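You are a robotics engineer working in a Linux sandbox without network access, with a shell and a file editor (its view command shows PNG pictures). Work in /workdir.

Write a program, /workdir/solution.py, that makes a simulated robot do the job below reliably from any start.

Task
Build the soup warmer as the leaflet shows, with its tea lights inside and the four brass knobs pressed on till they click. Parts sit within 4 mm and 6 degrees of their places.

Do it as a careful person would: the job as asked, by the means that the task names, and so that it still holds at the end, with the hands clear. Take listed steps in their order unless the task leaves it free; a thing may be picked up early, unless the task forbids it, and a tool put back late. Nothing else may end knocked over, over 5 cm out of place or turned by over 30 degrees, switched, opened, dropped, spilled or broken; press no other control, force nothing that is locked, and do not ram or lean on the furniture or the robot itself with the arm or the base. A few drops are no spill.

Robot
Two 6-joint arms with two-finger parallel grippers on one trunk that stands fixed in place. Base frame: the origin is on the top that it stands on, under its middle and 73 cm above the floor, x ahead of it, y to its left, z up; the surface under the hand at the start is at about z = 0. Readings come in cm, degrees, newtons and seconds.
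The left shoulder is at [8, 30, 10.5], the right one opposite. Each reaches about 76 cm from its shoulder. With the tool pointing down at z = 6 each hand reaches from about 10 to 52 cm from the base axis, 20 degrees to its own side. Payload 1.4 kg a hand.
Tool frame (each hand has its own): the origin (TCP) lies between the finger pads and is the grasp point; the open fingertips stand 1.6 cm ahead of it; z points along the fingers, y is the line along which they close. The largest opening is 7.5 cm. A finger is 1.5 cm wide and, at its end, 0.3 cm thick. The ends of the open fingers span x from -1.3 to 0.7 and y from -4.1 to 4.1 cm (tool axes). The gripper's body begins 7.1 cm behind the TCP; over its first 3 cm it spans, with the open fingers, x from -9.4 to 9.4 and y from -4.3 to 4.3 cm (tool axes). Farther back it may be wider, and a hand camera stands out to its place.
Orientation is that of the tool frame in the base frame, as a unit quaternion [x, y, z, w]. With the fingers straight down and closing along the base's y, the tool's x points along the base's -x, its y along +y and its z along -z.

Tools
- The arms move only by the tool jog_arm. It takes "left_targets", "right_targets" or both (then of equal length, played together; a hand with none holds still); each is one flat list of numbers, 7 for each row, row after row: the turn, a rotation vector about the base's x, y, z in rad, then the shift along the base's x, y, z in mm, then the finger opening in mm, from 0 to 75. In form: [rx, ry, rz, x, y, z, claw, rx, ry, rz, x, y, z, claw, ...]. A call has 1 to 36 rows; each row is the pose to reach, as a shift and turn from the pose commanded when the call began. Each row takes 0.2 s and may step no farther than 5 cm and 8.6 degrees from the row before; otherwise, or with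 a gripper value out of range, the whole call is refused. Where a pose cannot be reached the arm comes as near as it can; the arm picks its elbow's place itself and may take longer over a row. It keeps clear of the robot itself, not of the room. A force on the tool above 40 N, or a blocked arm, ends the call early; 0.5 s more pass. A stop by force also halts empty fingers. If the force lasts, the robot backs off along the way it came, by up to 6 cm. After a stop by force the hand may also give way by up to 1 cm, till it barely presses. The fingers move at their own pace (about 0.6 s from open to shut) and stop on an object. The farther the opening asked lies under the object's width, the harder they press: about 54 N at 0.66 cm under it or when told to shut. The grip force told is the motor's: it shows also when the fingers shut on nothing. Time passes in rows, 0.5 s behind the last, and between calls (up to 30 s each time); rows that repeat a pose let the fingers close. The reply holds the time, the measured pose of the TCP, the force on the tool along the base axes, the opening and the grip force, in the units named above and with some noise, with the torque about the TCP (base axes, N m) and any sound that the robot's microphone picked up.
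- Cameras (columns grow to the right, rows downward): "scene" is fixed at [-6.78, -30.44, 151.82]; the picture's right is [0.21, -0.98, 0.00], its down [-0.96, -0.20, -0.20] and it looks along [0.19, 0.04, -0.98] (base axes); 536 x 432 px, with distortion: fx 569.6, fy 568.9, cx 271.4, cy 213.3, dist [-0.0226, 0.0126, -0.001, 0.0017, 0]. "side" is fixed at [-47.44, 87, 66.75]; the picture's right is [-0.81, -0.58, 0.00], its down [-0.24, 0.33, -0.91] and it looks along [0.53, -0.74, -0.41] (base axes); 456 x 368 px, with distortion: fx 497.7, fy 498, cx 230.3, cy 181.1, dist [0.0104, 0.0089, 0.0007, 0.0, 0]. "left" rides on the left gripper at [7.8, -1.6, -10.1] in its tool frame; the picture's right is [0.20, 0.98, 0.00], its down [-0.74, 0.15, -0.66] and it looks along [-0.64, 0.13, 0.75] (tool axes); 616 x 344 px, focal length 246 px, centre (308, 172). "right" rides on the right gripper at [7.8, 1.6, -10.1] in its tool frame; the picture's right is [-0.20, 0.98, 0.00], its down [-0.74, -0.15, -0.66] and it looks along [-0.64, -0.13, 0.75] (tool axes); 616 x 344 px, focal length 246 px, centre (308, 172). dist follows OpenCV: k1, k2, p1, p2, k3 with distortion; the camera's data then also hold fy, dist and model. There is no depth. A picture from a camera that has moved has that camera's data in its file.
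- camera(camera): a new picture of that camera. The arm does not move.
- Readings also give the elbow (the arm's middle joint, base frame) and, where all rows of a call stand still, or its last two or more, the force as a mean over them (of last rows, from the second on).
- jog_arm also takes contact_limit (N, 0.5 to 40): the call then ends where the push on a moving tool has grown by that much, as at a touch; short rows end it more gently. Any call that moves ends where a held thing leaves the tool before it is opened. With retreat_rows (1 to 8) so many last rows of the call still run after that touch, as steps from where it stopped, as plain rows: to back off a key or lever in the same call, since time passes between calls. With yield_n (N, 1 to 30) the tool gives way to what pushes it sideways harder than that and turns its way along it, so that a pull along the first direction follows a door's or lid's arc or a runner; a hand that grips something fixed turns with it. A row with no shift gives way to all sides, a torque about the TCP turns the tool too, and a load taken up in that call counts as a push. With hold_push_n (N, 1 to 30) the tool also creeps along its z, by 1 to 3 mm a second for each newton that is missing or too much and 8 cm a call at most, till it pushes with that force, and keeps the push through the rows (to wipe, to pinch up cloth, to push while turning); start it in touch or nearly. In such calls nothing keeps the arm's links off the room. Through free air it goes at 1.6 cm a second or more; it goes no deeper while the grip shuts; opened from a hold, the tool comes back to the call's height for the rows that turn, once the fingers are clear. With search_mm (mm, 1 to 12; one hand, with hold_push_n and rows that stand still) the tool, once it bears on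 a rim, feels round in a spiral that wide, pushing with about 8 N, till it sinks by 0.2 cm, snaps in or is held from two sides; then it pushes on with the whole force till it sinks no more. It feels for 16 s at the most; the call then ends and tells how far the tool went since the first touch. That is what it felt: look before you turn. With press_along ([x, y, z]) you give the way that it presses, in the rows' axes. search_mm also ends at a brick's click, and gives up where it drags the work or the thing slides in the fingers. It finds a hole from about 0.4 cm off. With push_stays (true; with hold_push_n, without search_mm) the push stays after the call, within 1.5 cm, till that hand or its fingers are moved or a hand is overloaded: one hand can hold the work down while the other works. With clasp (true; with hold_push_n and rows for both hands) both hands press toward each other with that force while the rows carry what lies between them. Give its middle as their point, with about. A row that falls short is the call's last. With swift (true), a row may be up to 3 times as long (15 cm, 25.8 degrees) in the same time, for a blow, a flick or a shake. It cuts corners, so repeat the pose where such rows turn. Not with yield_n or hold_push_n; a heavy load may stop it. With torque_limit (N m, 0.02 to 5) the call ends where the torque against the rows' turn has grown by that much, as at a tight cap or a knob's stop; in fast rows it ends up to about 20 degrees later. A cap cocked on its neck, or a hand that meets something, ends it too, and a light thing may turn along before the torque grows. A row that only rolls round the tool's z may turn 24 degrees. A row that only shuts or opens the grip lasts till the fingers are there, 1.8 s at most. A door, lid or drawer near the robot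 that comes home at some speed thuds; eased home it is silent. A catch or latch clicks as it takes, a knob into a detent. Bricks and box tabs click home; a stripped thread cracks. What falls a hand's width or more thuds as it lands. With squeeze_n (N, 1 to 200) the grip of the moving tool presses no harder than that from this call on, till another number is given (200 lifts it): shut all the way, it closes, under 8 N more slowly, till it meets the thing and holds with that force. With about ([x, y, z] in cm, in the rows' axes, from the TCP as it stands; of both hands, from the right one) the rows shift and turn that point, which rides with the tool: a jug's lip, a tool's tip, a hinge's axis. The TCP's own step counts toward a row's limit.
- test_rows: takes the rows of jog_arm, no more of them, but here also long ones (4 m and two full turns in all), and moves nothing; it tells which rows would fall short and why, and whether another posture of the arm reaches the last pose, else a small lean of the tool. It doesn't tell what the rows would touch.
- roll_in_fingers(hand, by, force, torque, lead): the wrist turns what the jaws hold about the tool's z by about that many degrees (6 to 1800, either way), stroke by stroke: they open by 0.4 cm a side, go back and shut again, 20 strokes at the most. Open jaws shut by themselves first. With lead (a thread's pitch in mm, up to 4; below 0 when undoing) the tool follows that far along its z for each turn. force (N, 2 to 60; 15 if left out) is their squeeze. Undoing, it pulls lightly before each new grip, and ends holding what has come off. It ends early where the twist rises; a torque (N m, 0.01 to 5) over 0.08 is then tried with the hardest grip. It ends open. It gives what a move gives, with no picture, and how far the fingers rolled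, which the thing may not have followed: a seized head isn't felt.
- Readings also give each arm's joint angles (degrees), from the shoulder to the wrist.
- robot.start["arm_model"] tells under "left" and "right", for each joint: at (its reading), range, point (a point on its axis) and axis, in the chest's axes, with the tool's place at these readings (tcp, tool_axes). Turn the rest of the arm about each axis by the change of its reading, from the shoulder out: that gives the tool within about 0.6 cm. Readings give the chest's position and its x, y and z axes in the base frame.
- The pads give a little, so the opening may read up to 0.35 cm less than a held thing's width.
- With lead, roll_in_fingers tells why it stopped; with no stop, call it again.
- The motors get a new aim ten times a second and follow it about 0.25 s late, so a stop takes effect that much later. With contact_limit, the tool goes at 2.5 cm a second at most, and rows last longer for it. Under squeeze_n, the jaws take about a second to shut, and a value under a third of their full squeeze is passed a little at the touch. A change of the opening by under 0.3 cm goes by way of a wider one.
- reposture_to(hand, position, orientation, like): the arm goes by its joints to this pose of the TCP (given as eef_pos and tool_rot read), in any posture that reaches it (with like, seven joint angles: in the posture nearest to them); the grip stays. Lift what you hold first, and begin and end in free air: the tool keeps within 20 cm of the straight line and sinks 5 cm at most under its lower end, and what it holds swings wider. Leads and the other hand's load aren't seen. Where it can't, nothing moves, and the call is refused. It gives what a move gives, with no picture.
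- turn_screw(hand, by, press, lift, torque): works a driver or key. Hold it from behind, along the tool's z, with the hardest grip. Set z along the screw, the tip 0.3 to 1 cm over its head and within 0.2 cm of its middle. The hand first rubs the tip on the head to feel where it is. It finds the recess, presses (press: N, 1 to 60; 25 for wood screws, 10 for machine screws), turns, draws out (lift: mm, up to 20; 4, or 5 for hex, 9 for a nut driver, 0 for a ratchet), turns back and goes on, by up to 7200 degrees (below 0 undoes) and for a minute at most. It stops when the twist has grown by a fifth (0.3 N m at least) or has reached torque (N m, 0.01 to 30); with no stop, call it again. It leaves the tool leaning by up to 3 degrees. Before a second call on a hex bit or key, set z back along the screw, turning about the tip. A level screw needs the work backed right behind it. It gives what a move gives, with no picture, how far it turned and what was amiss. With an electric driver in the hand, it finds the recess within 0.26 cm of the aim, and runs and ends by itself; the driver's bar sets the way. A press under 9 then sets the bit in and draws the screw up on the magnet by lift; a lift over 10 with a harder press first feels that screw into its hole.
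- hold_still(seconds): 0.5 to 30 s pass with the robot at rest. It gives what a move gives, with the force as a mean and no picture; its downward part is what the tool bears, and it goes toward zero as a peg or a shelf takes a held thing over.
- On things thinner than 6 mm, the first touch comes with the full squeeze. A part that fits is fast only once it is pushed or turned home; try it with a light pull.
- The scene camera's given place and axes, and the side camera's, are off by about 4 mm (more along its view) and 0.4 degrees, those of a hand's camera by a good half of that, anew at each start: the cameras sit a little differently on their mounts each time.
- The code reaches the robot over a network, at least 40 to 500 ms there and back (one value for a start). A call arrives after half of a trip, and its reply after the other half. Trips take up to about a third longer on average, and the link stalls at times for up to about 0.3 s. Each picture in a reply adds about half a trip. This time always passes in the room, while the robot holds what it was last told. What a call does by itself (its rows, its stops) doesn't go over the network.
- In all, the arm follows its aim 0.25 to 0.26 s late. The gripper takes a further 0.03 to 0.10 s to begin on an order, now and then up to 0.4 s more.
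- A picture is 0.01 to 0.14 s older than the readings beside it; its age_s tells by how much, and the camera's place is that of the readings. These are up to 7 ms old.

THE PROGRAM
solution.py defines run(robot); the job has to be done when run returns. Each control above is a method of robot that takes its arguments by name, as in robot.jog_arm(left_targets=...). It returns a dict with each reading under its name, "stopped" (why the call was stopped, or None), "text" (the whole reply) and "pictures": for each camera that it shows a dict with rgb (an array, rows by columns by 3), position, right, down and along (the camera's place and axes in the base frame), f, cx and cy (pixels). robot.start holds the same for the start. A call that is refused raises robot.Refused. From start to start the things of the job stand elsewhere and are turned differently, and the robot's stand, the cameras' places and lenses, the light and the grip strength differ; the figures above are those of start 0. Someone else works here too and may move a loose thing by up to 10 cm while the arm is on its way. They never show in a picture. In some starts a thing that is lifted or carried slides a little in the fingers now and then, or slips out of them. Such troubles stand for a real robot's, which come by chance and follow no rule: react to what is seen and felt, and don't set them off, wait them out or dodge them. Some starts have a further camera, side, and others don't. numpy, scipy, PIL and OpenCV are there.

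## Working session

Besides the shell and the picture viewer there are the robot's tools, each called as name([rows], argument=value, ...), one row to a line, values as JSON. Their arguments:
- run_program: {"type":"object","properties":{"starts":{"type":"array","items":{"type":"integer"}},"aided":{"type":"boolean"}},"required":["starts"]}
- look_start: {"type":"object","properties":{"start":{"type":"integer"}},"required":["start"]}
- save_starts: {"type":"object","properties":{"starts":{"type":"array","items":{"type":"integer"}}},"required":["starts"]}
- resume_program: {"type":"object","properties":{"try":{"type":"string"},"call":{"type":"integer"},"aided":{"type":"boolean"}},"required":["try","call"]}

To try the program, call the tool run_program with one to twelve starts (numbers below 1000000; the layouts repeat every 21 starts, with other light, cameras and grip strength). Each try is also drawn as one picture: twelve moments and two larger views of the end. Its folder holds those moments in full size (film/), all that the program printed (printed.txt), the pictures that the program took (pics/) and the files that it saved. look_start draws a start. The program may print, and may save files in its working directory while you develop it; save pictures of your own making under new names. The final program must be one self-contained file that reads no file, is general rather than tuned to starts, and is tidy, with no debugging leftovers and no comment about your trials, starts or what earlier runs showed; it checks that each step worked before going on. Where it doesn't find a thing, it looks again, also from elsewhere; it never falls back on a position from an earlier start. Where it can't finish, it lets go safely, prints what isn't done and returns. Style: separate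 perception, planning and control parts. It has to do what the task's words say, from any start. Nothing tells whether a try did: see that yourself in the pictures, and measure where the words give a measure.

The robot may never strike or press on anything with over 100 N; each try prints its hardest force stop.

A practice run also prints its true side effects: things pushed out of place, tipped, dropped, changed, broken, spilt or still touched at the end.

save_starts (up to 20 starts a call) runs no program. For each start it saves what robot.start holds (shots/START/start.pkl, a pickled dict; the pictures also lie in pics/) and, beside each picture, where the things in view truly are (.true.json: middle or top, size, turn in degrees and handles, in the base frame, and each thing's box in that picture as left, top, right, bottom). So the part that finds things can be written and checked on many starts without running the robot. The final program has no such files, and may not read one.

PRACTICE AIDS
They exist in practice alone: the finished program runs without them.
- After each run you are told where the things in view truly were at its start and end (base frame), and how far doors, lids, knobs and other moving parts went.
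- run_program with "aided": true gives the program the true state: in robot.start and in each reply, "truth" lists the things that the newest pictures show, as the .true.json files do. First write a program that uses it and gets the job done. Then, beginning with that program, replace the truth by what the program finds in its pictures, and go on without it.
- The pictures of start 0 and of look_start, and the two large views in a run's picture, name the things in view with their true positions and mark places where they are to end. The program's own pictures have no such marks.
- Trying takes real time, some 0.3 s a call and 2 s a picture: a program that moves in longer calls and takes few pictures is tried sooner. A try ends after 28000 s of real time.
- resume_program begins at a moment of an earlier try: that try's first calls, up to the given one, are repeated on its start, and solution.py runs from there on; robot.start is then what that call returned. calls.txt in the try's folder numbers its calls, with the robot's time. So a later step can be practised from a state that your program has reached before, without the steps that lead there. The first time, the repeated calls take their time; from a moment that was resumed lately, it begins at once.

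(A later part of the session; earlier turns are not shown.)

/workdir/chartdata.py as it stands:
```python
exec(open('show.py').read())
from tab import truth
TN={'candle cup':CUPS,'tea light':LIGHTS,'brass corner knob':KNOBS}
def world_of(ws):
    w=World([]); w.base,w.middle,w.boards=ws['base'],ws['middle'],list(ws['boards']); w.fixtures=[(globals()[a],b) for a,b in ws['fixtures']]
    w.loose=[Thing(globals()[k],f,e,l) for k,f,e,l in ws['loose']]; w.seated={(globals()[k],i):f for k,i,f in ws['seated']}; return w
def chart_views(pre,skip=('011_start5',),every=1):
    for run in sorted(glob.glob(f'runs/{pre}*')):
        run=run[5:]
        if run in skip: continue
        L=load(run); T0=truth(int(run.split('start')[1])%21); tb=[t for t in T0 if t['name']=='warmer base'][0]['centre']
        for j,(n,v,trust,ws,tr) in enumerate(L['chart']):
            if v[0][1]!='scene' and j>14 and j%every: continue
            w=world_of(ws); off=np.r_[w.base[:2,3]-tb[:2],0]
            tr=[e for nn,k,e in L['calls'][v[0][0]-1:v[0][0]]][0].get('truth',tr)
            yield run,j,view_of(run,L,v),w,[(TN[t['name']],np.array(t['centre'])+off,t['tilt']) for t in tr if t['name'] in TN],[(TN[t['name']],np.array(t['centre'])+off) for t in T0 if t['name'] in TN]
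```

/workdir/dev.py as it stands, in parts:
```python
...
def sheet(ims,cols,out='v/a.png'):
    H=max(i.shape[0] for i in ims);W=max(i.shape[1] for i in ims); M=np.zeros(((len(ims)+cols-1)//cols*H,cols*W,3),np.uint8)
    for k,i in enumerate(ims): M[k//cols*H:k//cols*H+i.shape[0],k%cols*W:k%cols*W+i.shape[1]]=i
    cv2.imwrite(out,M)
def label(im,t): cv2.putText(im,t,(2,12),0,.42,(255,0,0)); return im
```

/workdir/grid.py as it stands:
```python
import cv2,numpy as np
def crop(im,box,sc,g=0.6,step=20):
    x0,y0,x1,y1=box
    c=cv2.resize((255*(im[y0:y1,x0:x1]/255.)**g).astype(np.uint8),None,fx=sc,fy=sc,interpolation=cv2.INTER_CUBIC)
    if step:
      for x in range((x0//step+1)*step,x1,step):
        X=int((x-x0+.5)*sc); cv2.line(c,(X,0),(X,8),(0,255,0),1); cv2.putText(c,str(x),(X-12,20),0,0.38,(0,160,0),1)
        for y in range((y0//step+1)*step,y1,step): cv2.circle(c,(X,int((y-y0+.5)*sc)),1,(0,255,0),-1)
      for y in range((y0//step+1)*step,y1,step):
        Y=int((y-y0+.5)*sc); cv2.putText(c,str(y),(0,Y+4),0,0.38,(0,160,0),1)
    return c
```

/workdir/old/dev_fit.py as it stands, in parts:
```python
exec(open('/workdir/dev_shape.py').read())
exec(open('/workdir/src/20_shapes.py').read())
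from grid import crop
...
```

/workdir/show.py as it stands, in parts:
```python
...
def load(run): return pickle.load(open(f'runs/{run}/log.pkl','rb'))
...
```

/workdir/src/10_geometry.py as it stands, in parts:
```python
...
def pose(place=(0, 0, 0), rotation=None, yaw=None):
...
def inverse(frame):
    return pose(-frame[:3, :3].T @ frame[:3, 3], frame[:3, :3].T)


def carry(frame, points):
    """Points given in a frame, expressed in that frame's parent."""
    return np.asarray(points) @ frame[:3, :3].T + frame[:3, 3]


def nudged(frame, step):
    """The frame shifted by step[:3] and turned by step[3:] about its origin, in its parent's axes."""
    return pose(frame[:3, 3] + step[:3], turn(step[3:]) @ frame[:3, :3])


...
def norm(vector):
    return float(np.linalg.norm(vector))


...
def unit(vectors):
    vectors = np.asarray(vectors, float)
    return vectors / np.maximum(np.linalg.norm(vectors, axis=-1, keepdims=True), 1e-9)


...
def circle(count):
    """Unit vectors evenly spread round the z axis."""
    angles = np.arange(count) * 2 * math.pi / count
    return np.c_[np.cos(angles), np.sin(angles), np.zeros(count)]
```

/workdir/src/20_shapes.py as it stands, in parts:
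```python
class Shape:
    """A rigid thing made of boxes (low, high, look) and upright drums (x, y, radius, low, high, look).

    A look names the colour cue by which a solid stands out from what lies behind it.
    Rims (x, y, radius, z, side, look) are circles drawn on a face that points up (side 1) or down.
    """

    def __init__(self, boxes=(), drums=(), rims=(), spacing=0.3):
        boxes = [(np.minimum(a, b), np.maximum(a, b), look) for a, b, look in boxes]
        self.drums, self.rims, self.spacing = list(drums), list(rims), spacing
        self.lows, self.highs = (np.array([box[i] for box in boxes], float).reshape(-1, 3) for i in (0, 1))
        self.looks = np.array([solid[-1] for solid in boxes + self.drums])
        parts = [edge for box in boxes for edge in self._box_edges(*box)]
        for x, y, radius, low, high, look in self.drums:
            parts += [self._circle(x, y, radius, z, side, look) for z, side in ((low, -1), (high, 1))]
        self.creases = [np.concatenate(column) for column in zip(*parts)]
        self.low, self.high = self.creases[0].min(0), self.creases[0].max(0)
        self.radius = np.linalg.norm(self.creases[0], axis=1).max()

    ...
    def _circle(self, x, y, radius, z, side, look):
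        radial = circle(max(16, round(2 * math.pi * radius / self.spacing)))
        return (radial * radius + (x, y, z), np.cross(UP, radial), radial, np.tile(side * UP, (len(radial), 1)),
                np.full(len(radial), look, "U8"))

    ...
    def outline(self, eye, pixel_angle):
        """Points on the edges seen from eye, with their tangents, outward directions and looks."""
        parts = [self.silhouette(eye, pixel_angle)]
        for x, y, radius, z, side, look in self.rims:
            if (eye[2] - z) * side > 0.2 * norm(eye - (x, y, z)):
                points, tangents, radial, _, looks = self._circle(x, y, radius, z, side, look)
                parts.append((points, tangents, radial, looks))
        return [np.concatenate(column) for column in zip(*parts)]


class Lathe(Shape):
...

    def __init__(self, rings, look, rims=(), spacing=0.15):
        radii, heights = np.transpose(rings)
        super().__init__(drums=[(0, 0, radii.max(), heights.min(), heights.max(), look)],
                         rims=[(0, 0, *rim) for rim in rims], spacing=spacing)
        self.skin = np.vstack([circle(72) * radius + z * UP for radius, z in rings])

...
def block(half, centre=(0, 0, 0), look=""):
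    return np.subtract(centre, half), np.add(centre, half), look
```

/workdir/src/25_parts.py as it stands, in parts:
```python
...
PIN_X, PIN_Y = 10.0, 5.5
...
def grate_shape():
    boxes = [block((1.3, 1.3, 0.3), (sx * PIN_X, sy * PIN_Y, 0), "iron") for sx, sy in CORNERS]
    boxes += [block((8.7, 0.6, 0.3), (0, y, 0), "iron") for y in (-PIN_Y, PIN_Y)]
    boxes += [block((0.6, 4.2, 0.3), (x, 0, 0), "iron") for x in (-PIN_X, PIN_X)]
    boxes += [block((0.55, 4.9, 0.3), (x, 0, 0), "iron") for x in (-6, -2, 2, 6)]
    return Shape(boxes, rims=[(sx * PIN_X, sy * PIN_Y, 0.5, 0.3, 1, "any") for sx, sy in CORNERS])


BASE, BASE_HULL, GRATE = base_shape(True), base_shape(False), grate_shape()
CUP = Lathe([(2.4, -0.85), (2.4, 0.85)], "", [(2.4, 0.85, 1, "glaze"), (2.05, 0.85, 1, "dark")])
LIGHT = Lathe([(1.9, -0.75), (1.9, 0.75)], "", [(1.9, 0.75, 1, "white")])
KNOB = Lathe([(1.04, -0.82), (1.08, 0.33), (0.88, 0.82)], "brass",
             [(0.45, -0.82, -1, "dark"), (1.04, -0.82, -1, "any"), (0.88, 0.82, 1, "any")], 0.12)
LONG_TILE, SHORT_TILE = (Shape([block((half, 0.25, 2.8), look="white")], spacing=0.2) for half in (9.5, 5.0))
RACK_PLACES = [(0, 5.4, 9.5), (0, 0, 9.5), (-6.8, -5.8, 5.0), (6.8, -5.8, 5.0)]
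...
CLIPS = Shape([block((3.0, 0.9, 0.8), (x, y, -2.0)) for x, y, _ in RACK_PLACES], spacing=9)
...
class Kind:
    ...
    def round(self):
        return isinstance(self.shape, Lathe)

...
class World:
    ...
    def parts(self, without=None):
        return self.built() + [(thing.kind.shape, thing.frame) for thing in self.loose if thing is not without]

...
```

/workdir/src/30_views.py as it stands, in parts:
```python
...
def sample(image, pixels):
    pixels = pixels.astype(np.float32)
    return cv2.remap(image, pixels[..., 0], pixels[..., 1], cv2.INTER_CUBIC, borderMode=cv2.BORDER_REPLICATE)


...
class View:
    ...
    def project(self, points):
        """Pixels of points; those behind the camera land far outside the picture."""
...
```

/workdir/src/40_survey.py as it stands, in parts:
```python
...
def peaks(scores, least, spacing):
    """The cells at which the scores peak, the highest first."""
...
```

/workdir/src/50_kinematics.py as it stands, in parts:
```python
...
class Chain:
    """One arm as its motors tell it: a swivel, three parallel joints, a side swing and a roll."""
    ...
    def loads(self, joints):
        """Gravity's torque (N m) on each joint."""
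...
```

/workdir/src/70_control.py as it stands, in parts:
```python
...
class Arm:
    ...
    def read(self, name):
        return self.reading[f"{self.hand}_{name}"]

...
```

View /workdir/v/a.png

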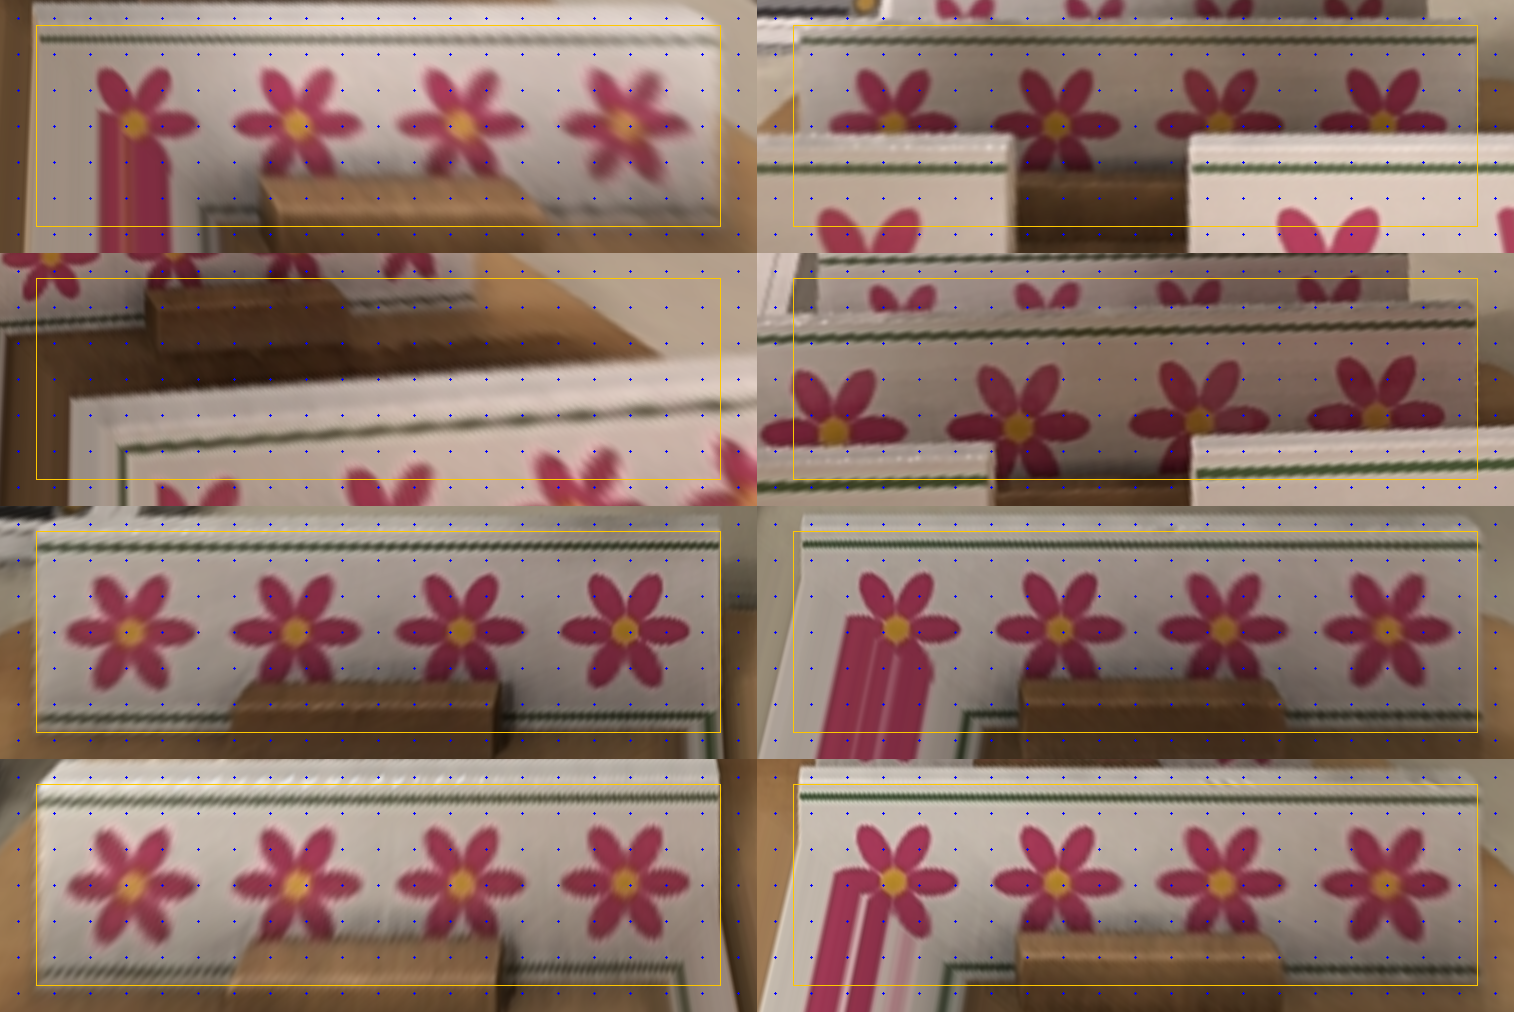

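```bash
cd /workdir; cat > t_joint.py <<'E'
exec(open('show.py').read())
def track(run):
    L=load(run); st=L['start']; ch={h:Chain(st['arm_model'][h],np.array(st['chest position'])) for h in HANDS}
    told=lambda e,h:pose(e[h+'_eef_pos'],Rotation.from_quat(e[h+'_tool_rot']).as_matrix())
    cmd={h:told(st,h) for h in HANDS}; last={h:told(st,h) for h in HANDS}; out=[]
    for i,(n,k,e) in enumerate(L['calls']):
        if n!='jog_arm': continue
        h='left' if 'left_targets' in k else 'right'; r=np.reshape(k[h+'_targets'],(-1,7)); step=np.r_[r[-1,3:6]/10,r[-1,:3]]
        c0=cmd[h]; cmd[h]=nudged(c0,step); t=told(e,h); s=ch[h].solve
        out.append(dict(i=i+1,h=h,t=e['time_s'],rows=len(r),step=step,dq=(s(cmd[h])-s(c0))[0],dm=(s(t)-s(last[h]))[0],lag=(s(cmd[h])-s(t))[0],q=s(t)[0],moved=gap(last[h],t),clag=gap(t,cmd[h]),w=r[-1,6],stop=e['stopped'],F=e[h+'_force'],load=ch[h].loads(s(t))[0],odd=bool(e['stopped']) or 'out of reach' in e['text'] or 'hold_push_n' in k)); last[h]=t
    return out
if sys.argv[0].endswith('t_joint.py'):
  for o in track(sys.argv[1]):
    if int(sys.argv[2])<=o['i']<=int(sys.argv[3]):
        f=lambda v,p=2:' '.join(f'{x:6.{p}f}' for x in v)
        print(o['i'],o['h'][0],f"{o['t']:.1f}",f"{o['rows']:2d}",'step',f(o['step'][:3]*10,1),'went',f(o['moved'][:3]*10,1),'| dq',f(o['dq'][:5]/DEG),'| lag',f(o['lag'][:5]/DEG),int(o['w']))
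E
grep -n "pick\|seat " runs/011_start10/trace.txt | head -5; python3 t_joint.py 011_start10 60 150
```

```text
29:[45 124s] pick left cup[ 9.9 44.9  0.9]T0l c1.3 ->0 [32.2 19.5  2.6]T0 pitch0
34:[55 145s] seat 0
45:[61 157s] pick left cup[26.7 46.7  1.8]T0l c1.3 ->0 [32.2 19.5  2.6]T0 pitch0
50:[70 173s] seat 0
71:[88 200s] pick left cup[14.9 18.4  0.9]T0l c1.3 ->1 [32.  13.6  2.6]T0 pitch0
60 l 157.3 16 step   -8.3   11.5   -4.5 went   -5.6   13.9   -5.6 | dq  -4.77    nan    nan    nan -24.69 | lag  49.35    nan    nan    nan -21.46 75
62 l 164.9 14 step    6.1   -9.4   -6.8 went    4.8  -10.8   -6.3 | dq   3.07    nan    nan    nan  16.43 | lag  50.88  17.25 -46.15   1.94 -19.79 68
64 l 166.2  1 step    1.4    1.5   -5.8 went    1.8    1.8   -5.8 | dq  -0.40   0.35   0.78  -0.67  -0.53 | lag  50.49  15.80 -44.68   1.33 -20.39 68
65 l 167.7  4 step   -0.5   -0.2  -28.0 went    1.0    1.2  -26.5 | dq   0.16  -1.98   9.51  -7.84   0.40 | lag  50.73  12.38 -39.51  -0.12 -20.04 68
66 l 168.7  1 step   -1.5   -1.3   -3.5 went   -2.5   -0.8   -4.4 | dq   0.12  -0.30   1.27  -0.89  -0.24 | lag  51.07  12.12 -39.39  -0.05 -20.20 68
67 l 169.7  1 step    1.0   -0.5    0.9 went    0.8   -0.9    0.3 | dq  -0.01   0.47  -0.91   0.60  -0.22 | lag  50.78  12.60 -40.23   0.48 -20.42 68
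68 l 171.4  1 step    0.0    0.0    0.0 went   -0.5    0.1   -0.7 | dq   0.00   0.00   0.00   0.00   0.00 | lag  50.74  12.44 -40.24   0.45 -20.60 0
69 l 173.3  5 step    0.2   -0.4   40.1 went   -0.1   -1.1   35.7 | dq   0.04   2.47 -13.08  10.60   0.02 | lag  50.59  17.05 -47.62   2.87 -20.68 0
71 l 177.1 12 step  170.9 -182.3  124.4 went  170.8 -180.8  124.5 | dq  12.56    nan    nan    nan  -4.93 | lag  26.56    nan    nan    nan -17.41 0
72 l 179.6  9 step -113.8  -89.7 -126.4 went -111.0  -92.2 -120.3 | dq   9.70    nan    nan    nan  -8.17 | lag  15.20    nan    nan    nan -32.03 0
73 l 180.5  1 step   -2.8    2.5   -6.1 went   -3.7    2.7   -6.4 | dq   0.04    nan    nan    nan   0.31 | lag  15.12    nan    nan    nan -32.38 0
75 l 181.9  1 step   -0.7    0.3  -15.5 went   -2.5    1.2  -14.1 | dq  -0.03    nan    nan    nan  -0.17 | lag  15.08    nan    nan    nan -32.70 0
76 l 182.8  1 step    1.8   -0.9   -1.4 went    2.3   -0.6   -3.0 | dq  -0.00    nan    nan    nan   0.07 | lag  15.16    nan    nan    nan -32.56 0
77 l 183.8  1 step   -0.5   -0.3    1.6 went   -0.8   -0.4    0.2 | dq   0.03    nan    nan    nan  -0.10 | lag  15.00    nan    nan    nan -32.73 0
79 l 186.0  5 step    0.1   -0.2   -8.5 went    0.5   -0.1   -7.0 | dq  -0.03    nan    nan    nan  -0.14 | lag  15.04    nan    nan    nan -32.82 0
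81 l 187.9  1 step    0.0    0.0    0.0 went   -0.1    0.0    0.1 | dq   0.00    nan    nan    nan   0.00 | lag  15.03    nan    nan    nan -32.82 56
82 l 189.6  5 step   -0.0    0.2   40.1 went    1.2    0.1   35.0 | dq  -0.01    nan    nan    nan  -0.00 | lag  15.08    nan    nan    nan -32.87 56
84 l 193.5  8 step -168.6  -12.9   -6.7 went -170.8  -12.5   -2.9 | dq  11.82    nan    nan    nan   1.78 | lag   4.80    nan    nan    nan -30.75 75
86 l 196.3  8 step   61.8  -82.6  121.2 went   63.5  -82.1  117.3 | dq  -0.13    nan    nan    nan  -8.60 | lag   0.34    nan    nan    nan -33.93 75
87 l 199.6 13 step  -61.5   80.1 -120.3 went  -60.5   76.1 -115.8 | dq   6.01    nan    nan    nan  28.43 | lag  -8.69    nan    nan    nan  -9.89 75
89 l 208.2 14 step    0.1   25.6  109.7 went   -1.2   27.4  108.0 | dq  -7.46    nan    nan    nan -22.47 | lag   5.15    nan    nan    nan -32.03 68
90 l 210.3  7 step   -3.4  -19.4 -125.1 went   -4.6  -17.9 -120.8 | dq   1.64    nan    nan    nan   4.18 | lag   6.22    nan    nan    nan -29.16 68
92 l 211.6  1 step    0.9   -0.9   -8.9 went    0.7   -1.0  -10.5 | dq   0.08    nan    nan    nan   0.29 | lag   6.31    nan    nan    nan -28.87 68
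93 l 213.1  4 step    0.1   -0.1  -26.5 went    0.8   -1.7  -27.1 | dq   0.06    nan    nan    nan   0.11 | lag   5.81    nan    nan    nan -29.07 68
94 l 214.0  1 step   -0.7    1.6   -1.4 went   -1.1    1.9   -1.6 | dq  -0.09    nan    nan    nan  -0.13 | lag   5.99    nan    nan    nan -29.18 68
95 l 215.7  1 step    0.0    0.0    0.0 went    0.3    0.5   -0.1 | dq   0.00    nan    nan    nan   0.00 | lag   6.03    nan    nan    nan -29.28 0
96 l 217.6  5 step    0.2    0.1   40.1 went   -0.2    0.1   37.5 | dq  -0.02    nan    nan    nan  -0.01 | lag   5.94    nan    nan    nan -29.29 0
98 l 220.4  7 step  138.1  -29.6   46.2 went  137.4  -30.6   47.5 | dq  -6.83    nan    nan    nan  -4.06 | lag   7.08    nan    nan    nan -33.49 0
99 l 221.9  4 step   34.2  -21.2  -41.0 went   33.9  -19.4  -40.5 | dq  -0.45    nan    nan    nan   0.09 | lag   6.94    nan    nan    nan -33.47 0
101 l 223.3  1 step    0.7   -0.4  -16.5 went    2.4   -0.2  -14.7 | dq  -0.01    nan    nan    nan  -0.01 | lag   7.06    nan    nan    nan -33.47 0
102 l 224.2  1 step   -1.7   -0.2   -1.8 went   -2.1   -0.1   -2.5 | dq   0.07    nan    nan    nan  -0.12 | lag   6.94    nan    nan    nan -33.57 0
104 l 225.6  1 step    0.2   -0.8   -0.3 went   -0.5   -0.4   -0.9 | dq   0.02    nan    nan    nan  -0.09 | lag   6.85    nan    nan    nan -33.69 0
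105 l 226.5  1 step    0.7   -0.4    0.6 went    1.1    0.0   -0.1 | dq  -0.03    nan    nan    nan  -0.07 | lag   6.96    nan    nan    nan -33.67 0
106 l 227.5  1 step   -0.4   -0.4    0.7 went    0.4   -1.1    0.2 | dq   0.05    nan    nan    nan   0.00 | lag   6.93    nan    nan    nan -33.59 0
107 l 228.4  1 step   -0.8    0.7    0.5 went    0.0    0.4   -0.1 | dq   0.01    nan    nan    nan   0.05 | lag   7.00    nan    nan    nan -33.54 0
108 l 230.1  5 step   -0.9    0.2   -8.4 went   -0.9    0.3   -5.2 | dq   0.04    nan    nan    nan   0.06 | lag   6.99    nan    nan    nan -33.52 0
109 l 231.6  4 step    0.0   -0.1   -3.2 went    0.1   -0.4   -2.2 | dq   0.00    nan    nan    nan  -0.00 | lag   6.99    nan    nan    nan -33.43 0
111 l 233.2  1 step    0.0    0.0    0.0 went    0.7    0.0    0.3 | dq   0.00    nan    nan    nan   0.00 | lag   6.89    nan    nan    nan -33.77 56
112 l 234.9  5 step   -0.2    0.2   40.0 went   -1.4    0.8   33.6 | dq  -0.00    nan    nan    nan  -0.00 | lag   6.87    nan    nan    nan -33.77 56
114 l 239.9 19 step -224.2  290.1  108.9 went -224.8  292.0  113.0 | dq   5.73    nan    nan    nan  61.22 | lag 115.64  41.16 -53.37   6.24  28.71 56
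116 l 245.6 10 step  208.9   57.8  -30.4 went  208.1   53.0  -31.2 | dq -32.04    nan    nan    nan -39.05 | lag  48.77    nan    nan    nan -12.41 75
118 l 250.3  7 step -151.9   -1.6    1.3 went -149.3    1.4    2.2 | dq  11.34    nan    nan    nan  17.98 | lag  83.46  19.02 -38.25   1.09   5.43 75
120 l 254.0  5 step    2.9   -7.6  -89.7 went    1.8   -9.7  -88.3 | dq  -7.27  -3.03  24.28 -18.85 -17.02 | lag  75.04   1.76 -23.17 -10.40 -10.98 75
122 l 257.7 13 step  -12.5    6.0   -3.7 went  -12.2    7.6   -5.4 | dq  -5.01  10.96 -13.14  27.20 -25.86 | lag  73.40  23.70 -45.56  17.75 -22.63 75
124 l 264.0  9 step   12.4  -11.8   -6.5 went    9.9  -14.3   -6.8 | dq   2.57  -3.84   6.88 -19.55  10.86 | lag  67.00  10.88 -34.26   0.28 -26.02 68
125 l 264.9  1 step    2.5    2.5    0.3 went    3.7    2.9    0.6 | dq  -0.48   0.58  -0.80   0.55  -0.09 | lag  66.31  10.57 -34.07   0.81 -26.04 68
127 l 266.1  1 step   -1.6   -0.5   -5.3 went   -0.9    2.0   -3.6 | dq   0.19  -0.17   1.34  -0.93   0.15 | lag  66.71  10.20 -33.38   1.02 -26.26 68
128 l 267.0  1 step   -0.7   -2.5   -1.7 went   -0.9   -4.3   -3.3 | dq   0.29  -0.01   0.48  -0.56  -0.19 | lag  66.60  10.05 -33.69   0.57 -26.34 68
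129 l 268.0  1 step    0.2    1.8    1.6 went   -0.1    1.2    0.3 | dq  -0.07  -0.13  -0.29   0.35   0.44 | lag  66.70   9.94 -33.90   1.05 -26.01 68
130 l 269.5  4 step    0.1    0.8  -26.8 went    1.5    1.9  -24.8 | dq  -0.06  -0.33   6.44  -6.10   0.08 | lag  66.65   7.94 -31.72   1.86 -25.90 68
131 l 270.4  1 step   -1.4   -1.1   -4.0 went   -0.4    0.1   -0.2 | dq  -0.10   0.04   0.96  -0.76  -0.72 | lag  66.76   7.86 -30.70   1.03 -26.44 68
132 l 271.3  1 step   -1.0   -1.2   -3.8 went    0.2   -0.3   -0.1 | dq  -0.00   0.24   0.63  -0.52  -0.50 | lag  66.45   7.76 -29.86   0.26 -27.22 68
133 l 272.2  1 step   -1.2   -0.9   -3.7 went    0.2    0.2   -0.2 | dq   0.08  -0.23   1.17  -1.09  -0.18 | lag  66.63   7.63 -28.78  -0.64 -27.26 68
134 l 273.9  1 step    0.0    0.0    0.0 went    1.0   -4.3   -0.7 | dq   0.00   0.00   0.00   0.00   0.00 | lag  66.70   7.55 -28.88  -1.11 -26.03 0
135 l 275.7  5 step   -0.1    0.4   40.1 went   -3.3   -0.6   25.7 | dq  -0.06   0.16  -9.30   9.17  -0.03 | lag  66.95   9.29 -33.72   0.82 -26.40 0
137 l 280.1 14 step  192.7 -206.5  168.9 went  191.1 -204.2  169.4 | dq  19.44    nan    nan    nan  21.76 | lag  31.45    nan    nan    nan  -4.77 0
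138 l 282.2  7 step  -22.2   -0.0 -153.8 went  -24.0    0.7 -149.3 | dq  -2.95    nan    nan    nan -13.18 | lag  28.64    nan    nan    nan -17.54 0
140 l 284.2  4 step    2.9   -1.4  -20.3 went    4.9   -1.2  -20.2 | dq  -0.17    nan    nan    nan  -0.30 | lag  28.55    nan    nan    nan -17.45 0
141 l 285.1  1 step   -2.0   -0.2   -0.1 went   -3.0   -0.8   -2.0 | dq   0.11    nan    nan    nan   0.10 | lag  28.69    nan    nan    nan -17.07 0
142 l 286.1  1 step    1.0    0.6    1.9 went    0.5    0.5    0.3 | dq   0.00    nan    nan    nan   0.29 | lag  28.79    nan    nan    nan -16.81 0
144 l 287.4  1 step    0.3   -0.5    0.5 went    0.0    0.0    0.6 | dq  -0.02    nan    nan    nan  -0.25 | lag  28.74    nan    nan    nan -17.08 0
145 l 288.3  1 step    0.3   -0.5   -0.1 went    1.1   -0.8    0.1 | dq  -0.08    nan    nan    nan  -0.42 | lag  28.70    nan    nan    nan -17.06 0
146 l 289.2  1 step   -0.8    0.3   -0.2 went   -0.1   -0.1    0.0 | dq  -0.00    nan    nan    nan   0.04 | lag  28.68    nan    nan    nan -17.09 0
147 l 290.1  1 step   -0.7    0.4   -0.2 went   -0.7    0.2    0.3 | dq  -0.04    nan    nan    nan  -0.16 | lag  28.72    nan    nan    nan -17.15 0
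148 l 292.1  6 step   -0.1    0.2   -9.5 went   -0.6    1.4   -7.7 | dq   0.01    nan    nan    nan   0.08 | lag  28.98    nan    nan    nan -17.07 0
150 l 293.6  1 step    0.0    0.0    0.0 went   -0.2   -0.3   -0.3 | dq   0.00    nan    nan    nan   0.00 | lag  28.92    nan    nan    nan -17.07 56
```

```bash
cd /workdir; cat > t_moved.py <<'E'
import pickle,glob,sys,numpy as np
for run in sorted(glob.glob(f'runs/{sys.argv[1]}*')):
    L=pickle.load(open(run+'/log.pkl','rb')); seen={}; hands=[]
    for i,(n,k,e) in enumerate(L['calls']):
        if 'left_eef_pos' in e: hands+=[e['left_eef_pos'],e['right_eef_pos']]
        for t in e.get('truth',[]):
            c=np.array(t['centre']); old=seen.setdefault(t['name'],[])
            if all(np.linalg.norm(c-o)>1.5 for o in old):
                cnt={'candle cup':3,'tea light':3,'brass corner knob':4,'long flower tile':2,'short flower tile':2}.get(t['name'],1)
                d=np.linalg.norm(np.array(hands[-16:] or [[0,0,99]])-c,axis=1).min()
                if len(old)>=cnt and d>6.5 or (len(old)>=cnt and 'base' in t['name']): print(run[5:],i+1,t['name'],c,t['yaw'],t['tilt'],'hand',round(d,1),'nearest old',min(old,key=lambda o:np.linalg.norm(c-o)))
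            old.append(c)
E
python3 t_moved.py 011; cat t_cache.py
```

```text
011_start10 519 long flower tile [21.6 20.8  0.3] -85.0 90 hand 11.7 nearest old [27.6 19.6  7.6]
011_start3 72 beech board [33.  50.5  1.1] -90.0 0 hand 22.5 nearest old [31.3 -9.   1.3]
011_start5 14 beech board [ 31.6 -49.6   1.3] -93.0 0 hand 27.5 nearest old [33.  10.5  1.1]
exec(open('chartdata.py').read())
out=[]
for run,j,v,w,T,T0 in chart_views(sys.argv[1],every=5):
    hid=w.fixtures+w.built()+[(BASE_HULL,w.base)]+[(t.kind.shape,t.frame) for t in w.loose if not t.kind.round]
    g=w.ground(MAP); P=MAP+UP*(g+1.55)[...,None]; _,seen=lay_flat(v,('red',),g+1.55,hid); seen*=w.on_table(MAP,.5)
    near=np.min([s.distance(carry(inverse(f),(MAP+UP*(g+.8)[...,None]).reshape(-1,3))) for s,f in hid],0).reshape(g.shape)
    out.append(dict(run=run,j=j,rgb=sample(v.colours,v.project(P)).clip(0,255).round().astype(np.uint8),seen=seen>0,g=(g*10).round().astype(np.uint8),near=(near.clip(0,20)*10).astype(np.uint8),eye=v.eye,T=[(k.name,p,t) for k,p,t in T],T0=[(k.name,p) for k,p in T0],mid=w.middle))
pickle.dump(out,open('exp/flat.pkl','wb')); print(len(out))
```

```bash
cd /workdir; cat > t_ring.py <<'E'
exec(open('dev.py').read()); D=pickle.load(open('exp/flat.pkl','rb'))
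def moved(layer,shift): return cv2.warpAffine(layer,np.float32([[1,0,-shift[1]/CELL],[0,1,-shift[0]/CELL]]),layer.shape[::-1],borderValue=np.nan)
def score(d,P):
    r,g,b=[np.log(x+15) for x in cv2.split(d['rgb'].astype(np.float32))]; v=P['w'][0]*r+P['w'][1]*g+P['w'][2]*b; v[~d['seen']]=np.nan
    S=[]; R=P['R']
    for way in circle(12):
        a=[moved(v,way*x) for x in R]
        step=np.fmax(a[2]-a[4],(a[1]+a[2]-a[3]-a[4])/2)
        S.append(np.clip(step/P['s'],-.5,1)-np.minimum(abs(a[0]-a[1])/P['r'],1))
    S=np.array(S); n=np.isfinite(S).sum(0); s=np.nansum(S,0)/np.maximum(n,1)*(n/12)**.5
    tb=d['seen']&(d['g']==0); core=cv2.blur(np.nan_to_num(v,nan=0),(5,5))/np.maximum(cv2.blur(d['seen'].astype(np.float32),(5,5)),.01)
    if tb.sum()>300: s=s-np.clip((np.median(v[tb])+P['t']-core)/P['ts'],0,1)
    s=np.where(d['near']<P['near'],0,s); loc=(MAP-d['mid'])[...,:2]
    return np.where((n<7)|~((loc>TABLE_LOW+2)&(loc<TABLE_HIGH-2)).all(-1),np.nan,s)
def ev(P,show=False):
    A=[];B=[];K=P['k']
    for d in D:
        sc=score(d,P); pad=cv2.copyMakeBorder(d['rgb']*(d['seen'][...,None]*.5+.5),20,20,20,20,0).astype(np.uint8); cr=lambda c,s:label(cv2.resize(pad[c[0]+6:c[0]+35,c[1]+6:c[1]+35,::-1],(87,87)),f"{s:.2f} {d['run'][9:]}")
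        for k,p,t in d['T']:
            m=np.linalg.norm((MAP-p)[...,:2],axis=-1)
            if k==K and p[2]<2.5 and np.isfinite(sc[m<.7]).all(): s=np.nanmax(sc[m<1.5]); A.append((s,d['eye'][2]>55,cr(np.unravel_index(m.argmin(),m.shape),s)))
        for c in peaks(sc,0.1,2.5):
            if all(norm((MAP[c]-p)[:2])>2.8 for k,p,*_ in d['T']+d['T0'] if k==K): B.append((sc[c],d['eye'][2]>55,cr(c,sc[c])))
    A.sort(key=lambda x:x[0]); B.sort(key=lambda x:-x[0]); print(P,'\n  true',len(A),np.array([A[i][0] for i in (0,1,2,4,8,16,32,64) if i<len(A)]),'false',np.array([B[i][0] for i in (0,1,2,4,8,16,32) if i<len(B)]),flush=True)
    return [x[2] for x in A[:16]+B[:16]]
if __name__=='__main__':
  Q=[dict(k='tea light',w=(-2.5,0,3.5),R=(.7,1.1,1.5,1.9,2.3),s=.15,r=.3,t=0,ts=.3,near=12),
   dict(k='cup',w=(1,-1,0),R=(1.2,1.6,2.0,2.6,3.2),s=.25,r=2,t=.3,ts=.3,near=12),
   dict(k='knob',w=(0,1,-1),R=(0,.3,.6,1.3,1.8),s=.25,r=2,t=.3,ts=.3,near=6)]
  sheet([i for P in Q for i in ev(P)],16)
E
time OMP_NUM_THREADS=1 python3 t_ring.py
```

```text
{'k': 'tea light', 'w': (-2.5, 0, 3.5), 'R': (0.7, 1.1, 1.5, 1.9, 2.3), 's': 0.15, 'r': 0.3, 't': 0, 'ts': 0.3, 'near': 12} 
  true 140 [0.69 0.71 0.73 0.74 0.8  0.92 0.95 0.97] false [0.78 0.78 0.75 0.69 0.67 0.65 0.64]
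{'k': 'cup', 'w': (1, -1, 0), 'R': (1.2, 1.6, 2.0, 2.6, 3.2), 's': 0.25, 'r': 2, 't': 0.3, 'ts': 0.3, 'near': 12} 
  true 151 [0.74 0.77 0.78 0.8  0.87 0.94 0.97 0.97] false [0.46 0.45 0.45 0.41 0.33 0.3  0.26]
{'k': 'knob', 'w': (0, 1, -1), 'R': (0, 0.3, 0.6, 1.3, 1.8), 's': 0.25, 'r': 2, 't': 0.3, 'ts': 0.3, 'near': 6} 
  true 190 [0.86 0.87 0.88 0.91 0.92 0.94 0.96 0.97] false [0.74 0.69 0.59 0.55 0.53 0.48 0.42]
real	3m13.954s
user	3m28.753s
sys	0m16.920s
```

View /workdir/v/a.png

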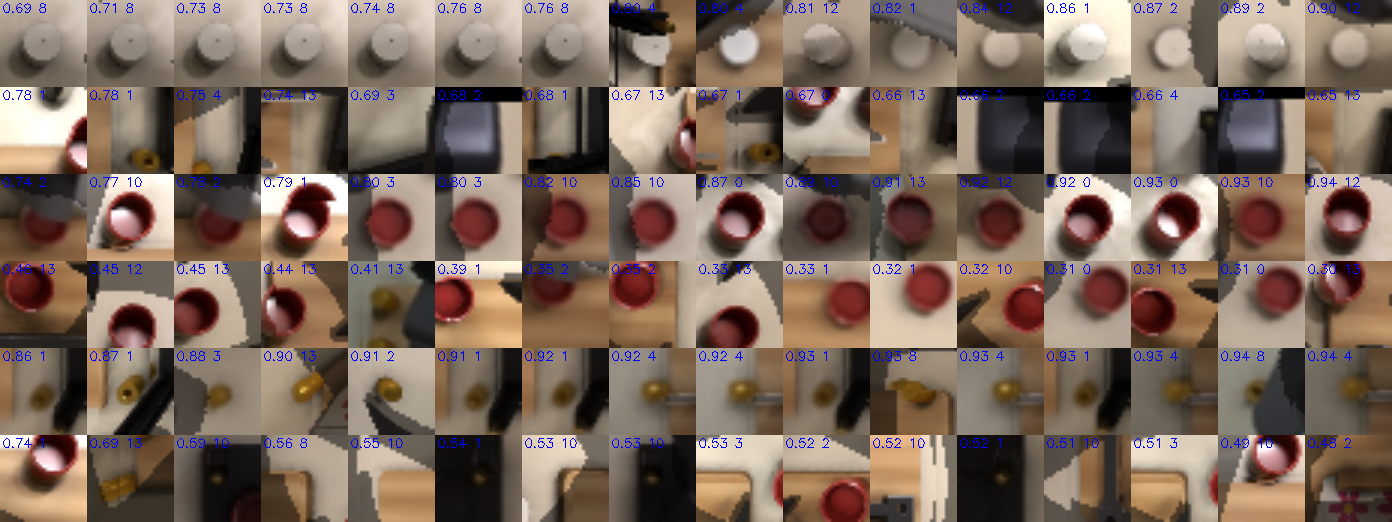

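```bash
cd /workdir; cp -r src old/src_v2; python3 - <<'E'
import re
p='src/20_shapes.py'; s=open(p).read()
s=s.replace('''class Shape:
    """A rigid thing made of boxes (low, high, look) and upright drums (x, y, radius, low, high, look).

    A look names the colour cue by which a solid stands out from what lies behind it.
    Rims (x, y, radius, z, side, look) are circles drawn on a face that points up (side 1) or down.
    """

    def __init__(self, boxes=(), drums=(), rims=(), spacing=0.3):
        boxes = [(np.minimum(a, b), np.maximum(a, b), look) for a, b, look in boxes]
        self.drums, self.rims, self.spacing = list(drums), list(rims), spacing
''','''Mark = namedtuple("Mark", "points outward facing look")   # an outline drawn on a face


def rim(radius, z, side, look, x=0, y=0):
    """A circle on a face that points up (side 1) or down."""
    radial = circle(max(16, round(radius * 42)))
    return Mark(radial * radius + (x, y, z), radial, side * UP, look)


class Shape:
    """A rigid thing made of boxes (low, high, look) and upright drums (x, y, radius, low, high, look).

    A look names the colour cue by which a solid or a mark stands out from what lies round it.
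    """

    def __init__(self, boxes=(), drums=(), marks=(), spacing=0.3):
        boxes = [(np.minimum(a, b), np.maximum(a, b), look) for a, b, look in boxes]
        self.drums, self.marks, self.spacing = list(drums), list(marks), spacing
''')
s=s.replace('''        for x, y, radius, z, side, look in self.rims:
            if (eye[2] - z) * side > 0.2 * norm(eye - (x, y, z)):
                points, tangents, radial, _, looks = self._circle(x, y, radius, z, side, look)
                parts.append((points, tangents, radial, looks))
''','''        for points, outward, facing, look in self.marks:
            if unit(eye - points.mean(0)) @ facing > 0.2:
                parts.append((points, np.cross(facing, outward), outward, np.full(len(points), look, "U8")))
''')
s=s.replace('''    def __init__(self, rings, look, rims=(), spacing=0.15):''','''    def __init__(self, rings, look, marks, spacing=0.15):''')
s=s.replace('''        super().__init__(drums=[(0, 0, radii.max(), heights.min(), heights.max(), look)],
                         rims=[(0, 0, *rim) for rim in rims], spacing=spacing)''','''        super().__init__((), [(0, 0, radii.max(), heights.min(), heights.max(), look)], marks, spacing)''')
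open(p,'w').write(s)
p='src/25_parts.py'; s=open(p).read()
s=s.replace('''rims=[(sx * PIN_X, sy * PIN_Y, 0.5, 0.3, 1, "any") for sx, sy in CORNERS])
''','''marks=[rim(0.5, 0.3, 1, "any", sx * PIN_X, sy * PIN_Y) for sx, sy in CORNERS])


def tile_shape(half, flowers):
    """A white slab with two stripes and a row of six-petalled flowers on either face."""
    tips = circle(12)[[10, 11, 0, 1, 2]]
    petals, normals = (np.vstack([carry(pose(yaw=i * 60 * DEG), part) for i in range(6)])[:, [0, 2, 1]]
                       for part in (tips * (0.82, 0.42, 0) + (1, 0, 0), unit(tips * (0.42, 0.82, 0))))
    line, marks = np.outer(np.arange(0.5 - half, half, 0.5), (1, 0, 0)), []
    for face in np.array([(0, -1, 0), (0, 1, 0)]):
        marks += [Mark(petals + face / 4 + (x, 0, 0), normals, face, "red") for x in flowers]
        marks += [Mark(line + face / 4 + UP * (2.37 * level + 0.09 * edge), np.tile(edge * UP, (len(line), 1)), face, "dark")
                  for level, edge in CORNERS]
    return Shape([block((half, 0.25, 2.8), look="white")], marks=marks, spacing=0.25)
''')
s=s.replace('[(2.4, 0.85, 1, "glaze"), (2.05, 0.85, 1, "dark")]','[rim(2.4, 0.85, 1, "glaze"), rim(2.05, 0.85, 1, "dark")]')
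s=s.replace('[(1.9, 0.75, 1, "white")]','[rim(1.9, 0.75, 1, "iron")]')
s=s.replace('[(0.45, -0.82, -1, "dark"), (1.04, -0.82, -1, "any"), (0.88, 0.82, 1, "any")]','[rim(0.45, -0.82, -1, "dark"), rim(1.04, -0.82, -1, "any"), rim(0.88, 0.82, 1, "any")]')
s=s.replace('LONG_TILE, SHORT_TILE = (Shape([block((half, 0.25, 2.8), look="white")], spacing=0.2) for half in (9.5, 5.0))','LONG_TILE, SHORT_TILE = tile_shape(9.5, (-6.87, -2.29, 2.29, 6.87)), tile_shape(5.0, (-2.3, 2.3))')
open(p,'w').write(s)
E
cat > t_tile.py <<'E'
exec(open('show.py').read())
ims=[]; rng=np.random.default_rng(0)
for run,i in (('011_start10',194),('011_start12',196),('011_start12',187),('011_start12',193)):
    L=load(run); f,S,V,H=parts(run,L,i); w=[s for s in L['states'] if s[0]<=f['n']][-1][2]
    rack=[b for a,b in w['fixtures'] if a=='CLIPS'][0]; T=[(LONG_TILE if h>7 else SHORT_TILE,rack@pose((x,y,0))) for x,y,h in RACK_PLACES]
    for k,(S,g) in enumerate(T):
        H=[t for j,t in enumerate(T) if j!=k]+[(CLIPS,rack)]; out=[]
        F0=fit(S,g,V,(1,1,.3,.1,.1,3),12,H)
        if F0.count<200: continue
        for _ in range(8):
            F=fit(S,nudged(g,np.r_[rng.normal(0,.6,2),0,0,0,rng.normal(0,.02)]),V,(1,1,.3,.1,.1,3),20,H); out.append(f"{F.support:.2f}/{norm(gap(F.frame,F0.frame)[:3]):.1f}")
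        print(run,k,gap(g,F0.frame)[:3],round(F0.support,2),F0.count,out)
        if k>1 and len(ims)<6:
          for v in V[:1]:
            side=np.sign(carry(inverse(F0.frame),v.eye)[1])
            gr=np.stack(np.meshgrid(np.linspace(-6,6,481),[side*.25],np.linspace(3.5,-3.5,281),indexing='ij'),-1)[:,0].transpose(1,0,2)
            im=sample(v.colours,v.project(carry(F0.frame,gr)))[:,:,::-1].clip(0,255).astype(np.uint8).copy()
            for m in S.marks:
                for x,_,z in m.points: cv2.circle(im,(int((x+6)*40),int((3.5-z)*40)),1,(255,0,0),-1)
            cv2.rectangle(im,(40,28),(440,252),(0,200,255),1); ims.append(im)
sheet(ims,3)
E
OMP_NUM_THREADS=1 python3 t_tile.py
```

```text
011_start10 0 [-0.25  0.21 -0.06] 0.71 612 ['0.70/0.0', '0.71/0.0', '0.70/0.0', '0.69/0.0', '0.69/0.0', '0.69/0.0', '0.71/0.0', '0.70/0.0']
011_start10 1 [-0.29  0.26 -0.  ] 0.78 571 ['0.78/0.0', '0.78/0.0', '0.78/0.0', '0.78/0.0', '0.78/0.0', '0.78/0.0', '0.78/0.0', '0.78/0.0']
011_start10 2 [-0.23  0.28  0.  ] 0.67 205 ['0.63/0.1', '0.67/0.0', '0.67/0.0', '0.67/0.0', '0.67/0.0', '0.67/0.0', '0.62/0.1', '0.67/0.0']
011_start12 0 [-0.41 -0.2   0.09] 0.6 599 ['0.60/0.0', '0.60/0.0', '0.41/2.3', '0.60/0.0', '0.60/0.0', '0.60/0.0', '0.45/1.5', '0.61/0.0']
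011_start12 1 [-0.41 -0.1   0.15] 0.69 553 ['0.69/0.0', '0.69/0.0', '0.69/0.0', '0.68/0.0', '0.69/0.0', '0.69/0.0', '0.69/0.0', '0.69/0.0']
011_start12 0 [-0.34  0.14  0.07] 0.69 722 ['0.46/2.0', '0.69/0.0', '0.69/0.0', '0.69/0.0', '0.69/0.0', '0.60/0.4', '0.69/0.0', '0.69/0.0']
011_start12 1 [-0.33  0.04  0.05] 0.73 462 ['0.73/0.0', '0.73/0.0', '0.73/0.0', '0.73/0.0', '0.73/0.0', '0.73/0.0', '0.73/0.0', '0.73/0.0']
011_start12 0 [-0.36  0.01  0.05] 0.72 679 ['0.72/0.0', '0.72/0.0', '0.72/0.0', '0.72/0.0', '0.72/0.0', '0.72/0.0', '0.72/0.0', '0.72/0.0']
011_start12 1 [-0.34 -0.02  0.04] 0.74 719 ['0.74/0.0', '0.74/0.0', '0.74/0.0', '0.74/0.0', '0.74/0.0', '0.74/0.0', '0.48/1.5', '0.75/0.0']
```

View /workdir/v/a.png

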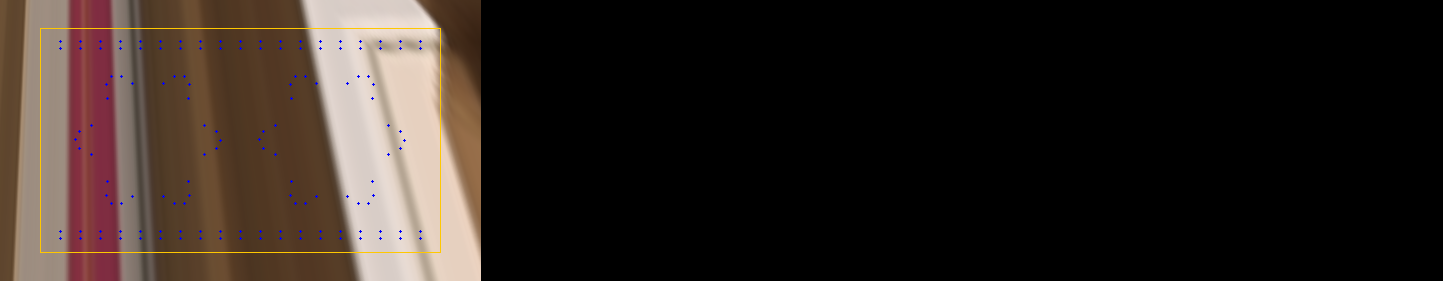

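```bash
cd /workdir; sed -i 's/for v in V\[:1\]/for v in V[1:]/; s/F0.count<200/F0.count<90/; s/range(8)/range(0)/; s/(1,1,.3,.1,.1,3),12,H/(1,1,.05,.1,.1,3),12,H/' t_tile.py; OMP_NUM_THREADS=1 python3 t_tile.py
```

```text
011_start10 0 [-0.26  0.22 -0.04] 0.72 612 []
011_start10 1 [-0.29  0.26 -0.  ] 0.78 571 []
011_start10 2 [-0.22  0.28  0.  ] 0.67 205 []
011_start10 3 [-0.31  0.26  0.02] 0.87 193 []
011_start12 0 [-0.4  -0.2   0.07] 0.61 599 []
011_start12 1 [-0.4  -0.11  0.14] 0.69 547 []
011_start12 2 [-0.27 -0.14  0.07] 0.73 185 []
011_start12 3 [-0.32 -0.16  0.16] 0.79 188 []
011_start12 0 [-0.33  0.15  0.05] 0.69 720 []
011_start12 1 [-0.33  0.04  0.04] 0.73 461 []
011_start12 0 [-0.35  0.01  0.04] 0.71 679 []
011_start12 1 [-0.34 -0.02  0.03] 0.75 718 []
011_start12 2 [-0.43 -0.06  0.01] 0.83 96 []
011_start12 3 [-0.26 -0.13 -0.05] 0.8 175 []
```

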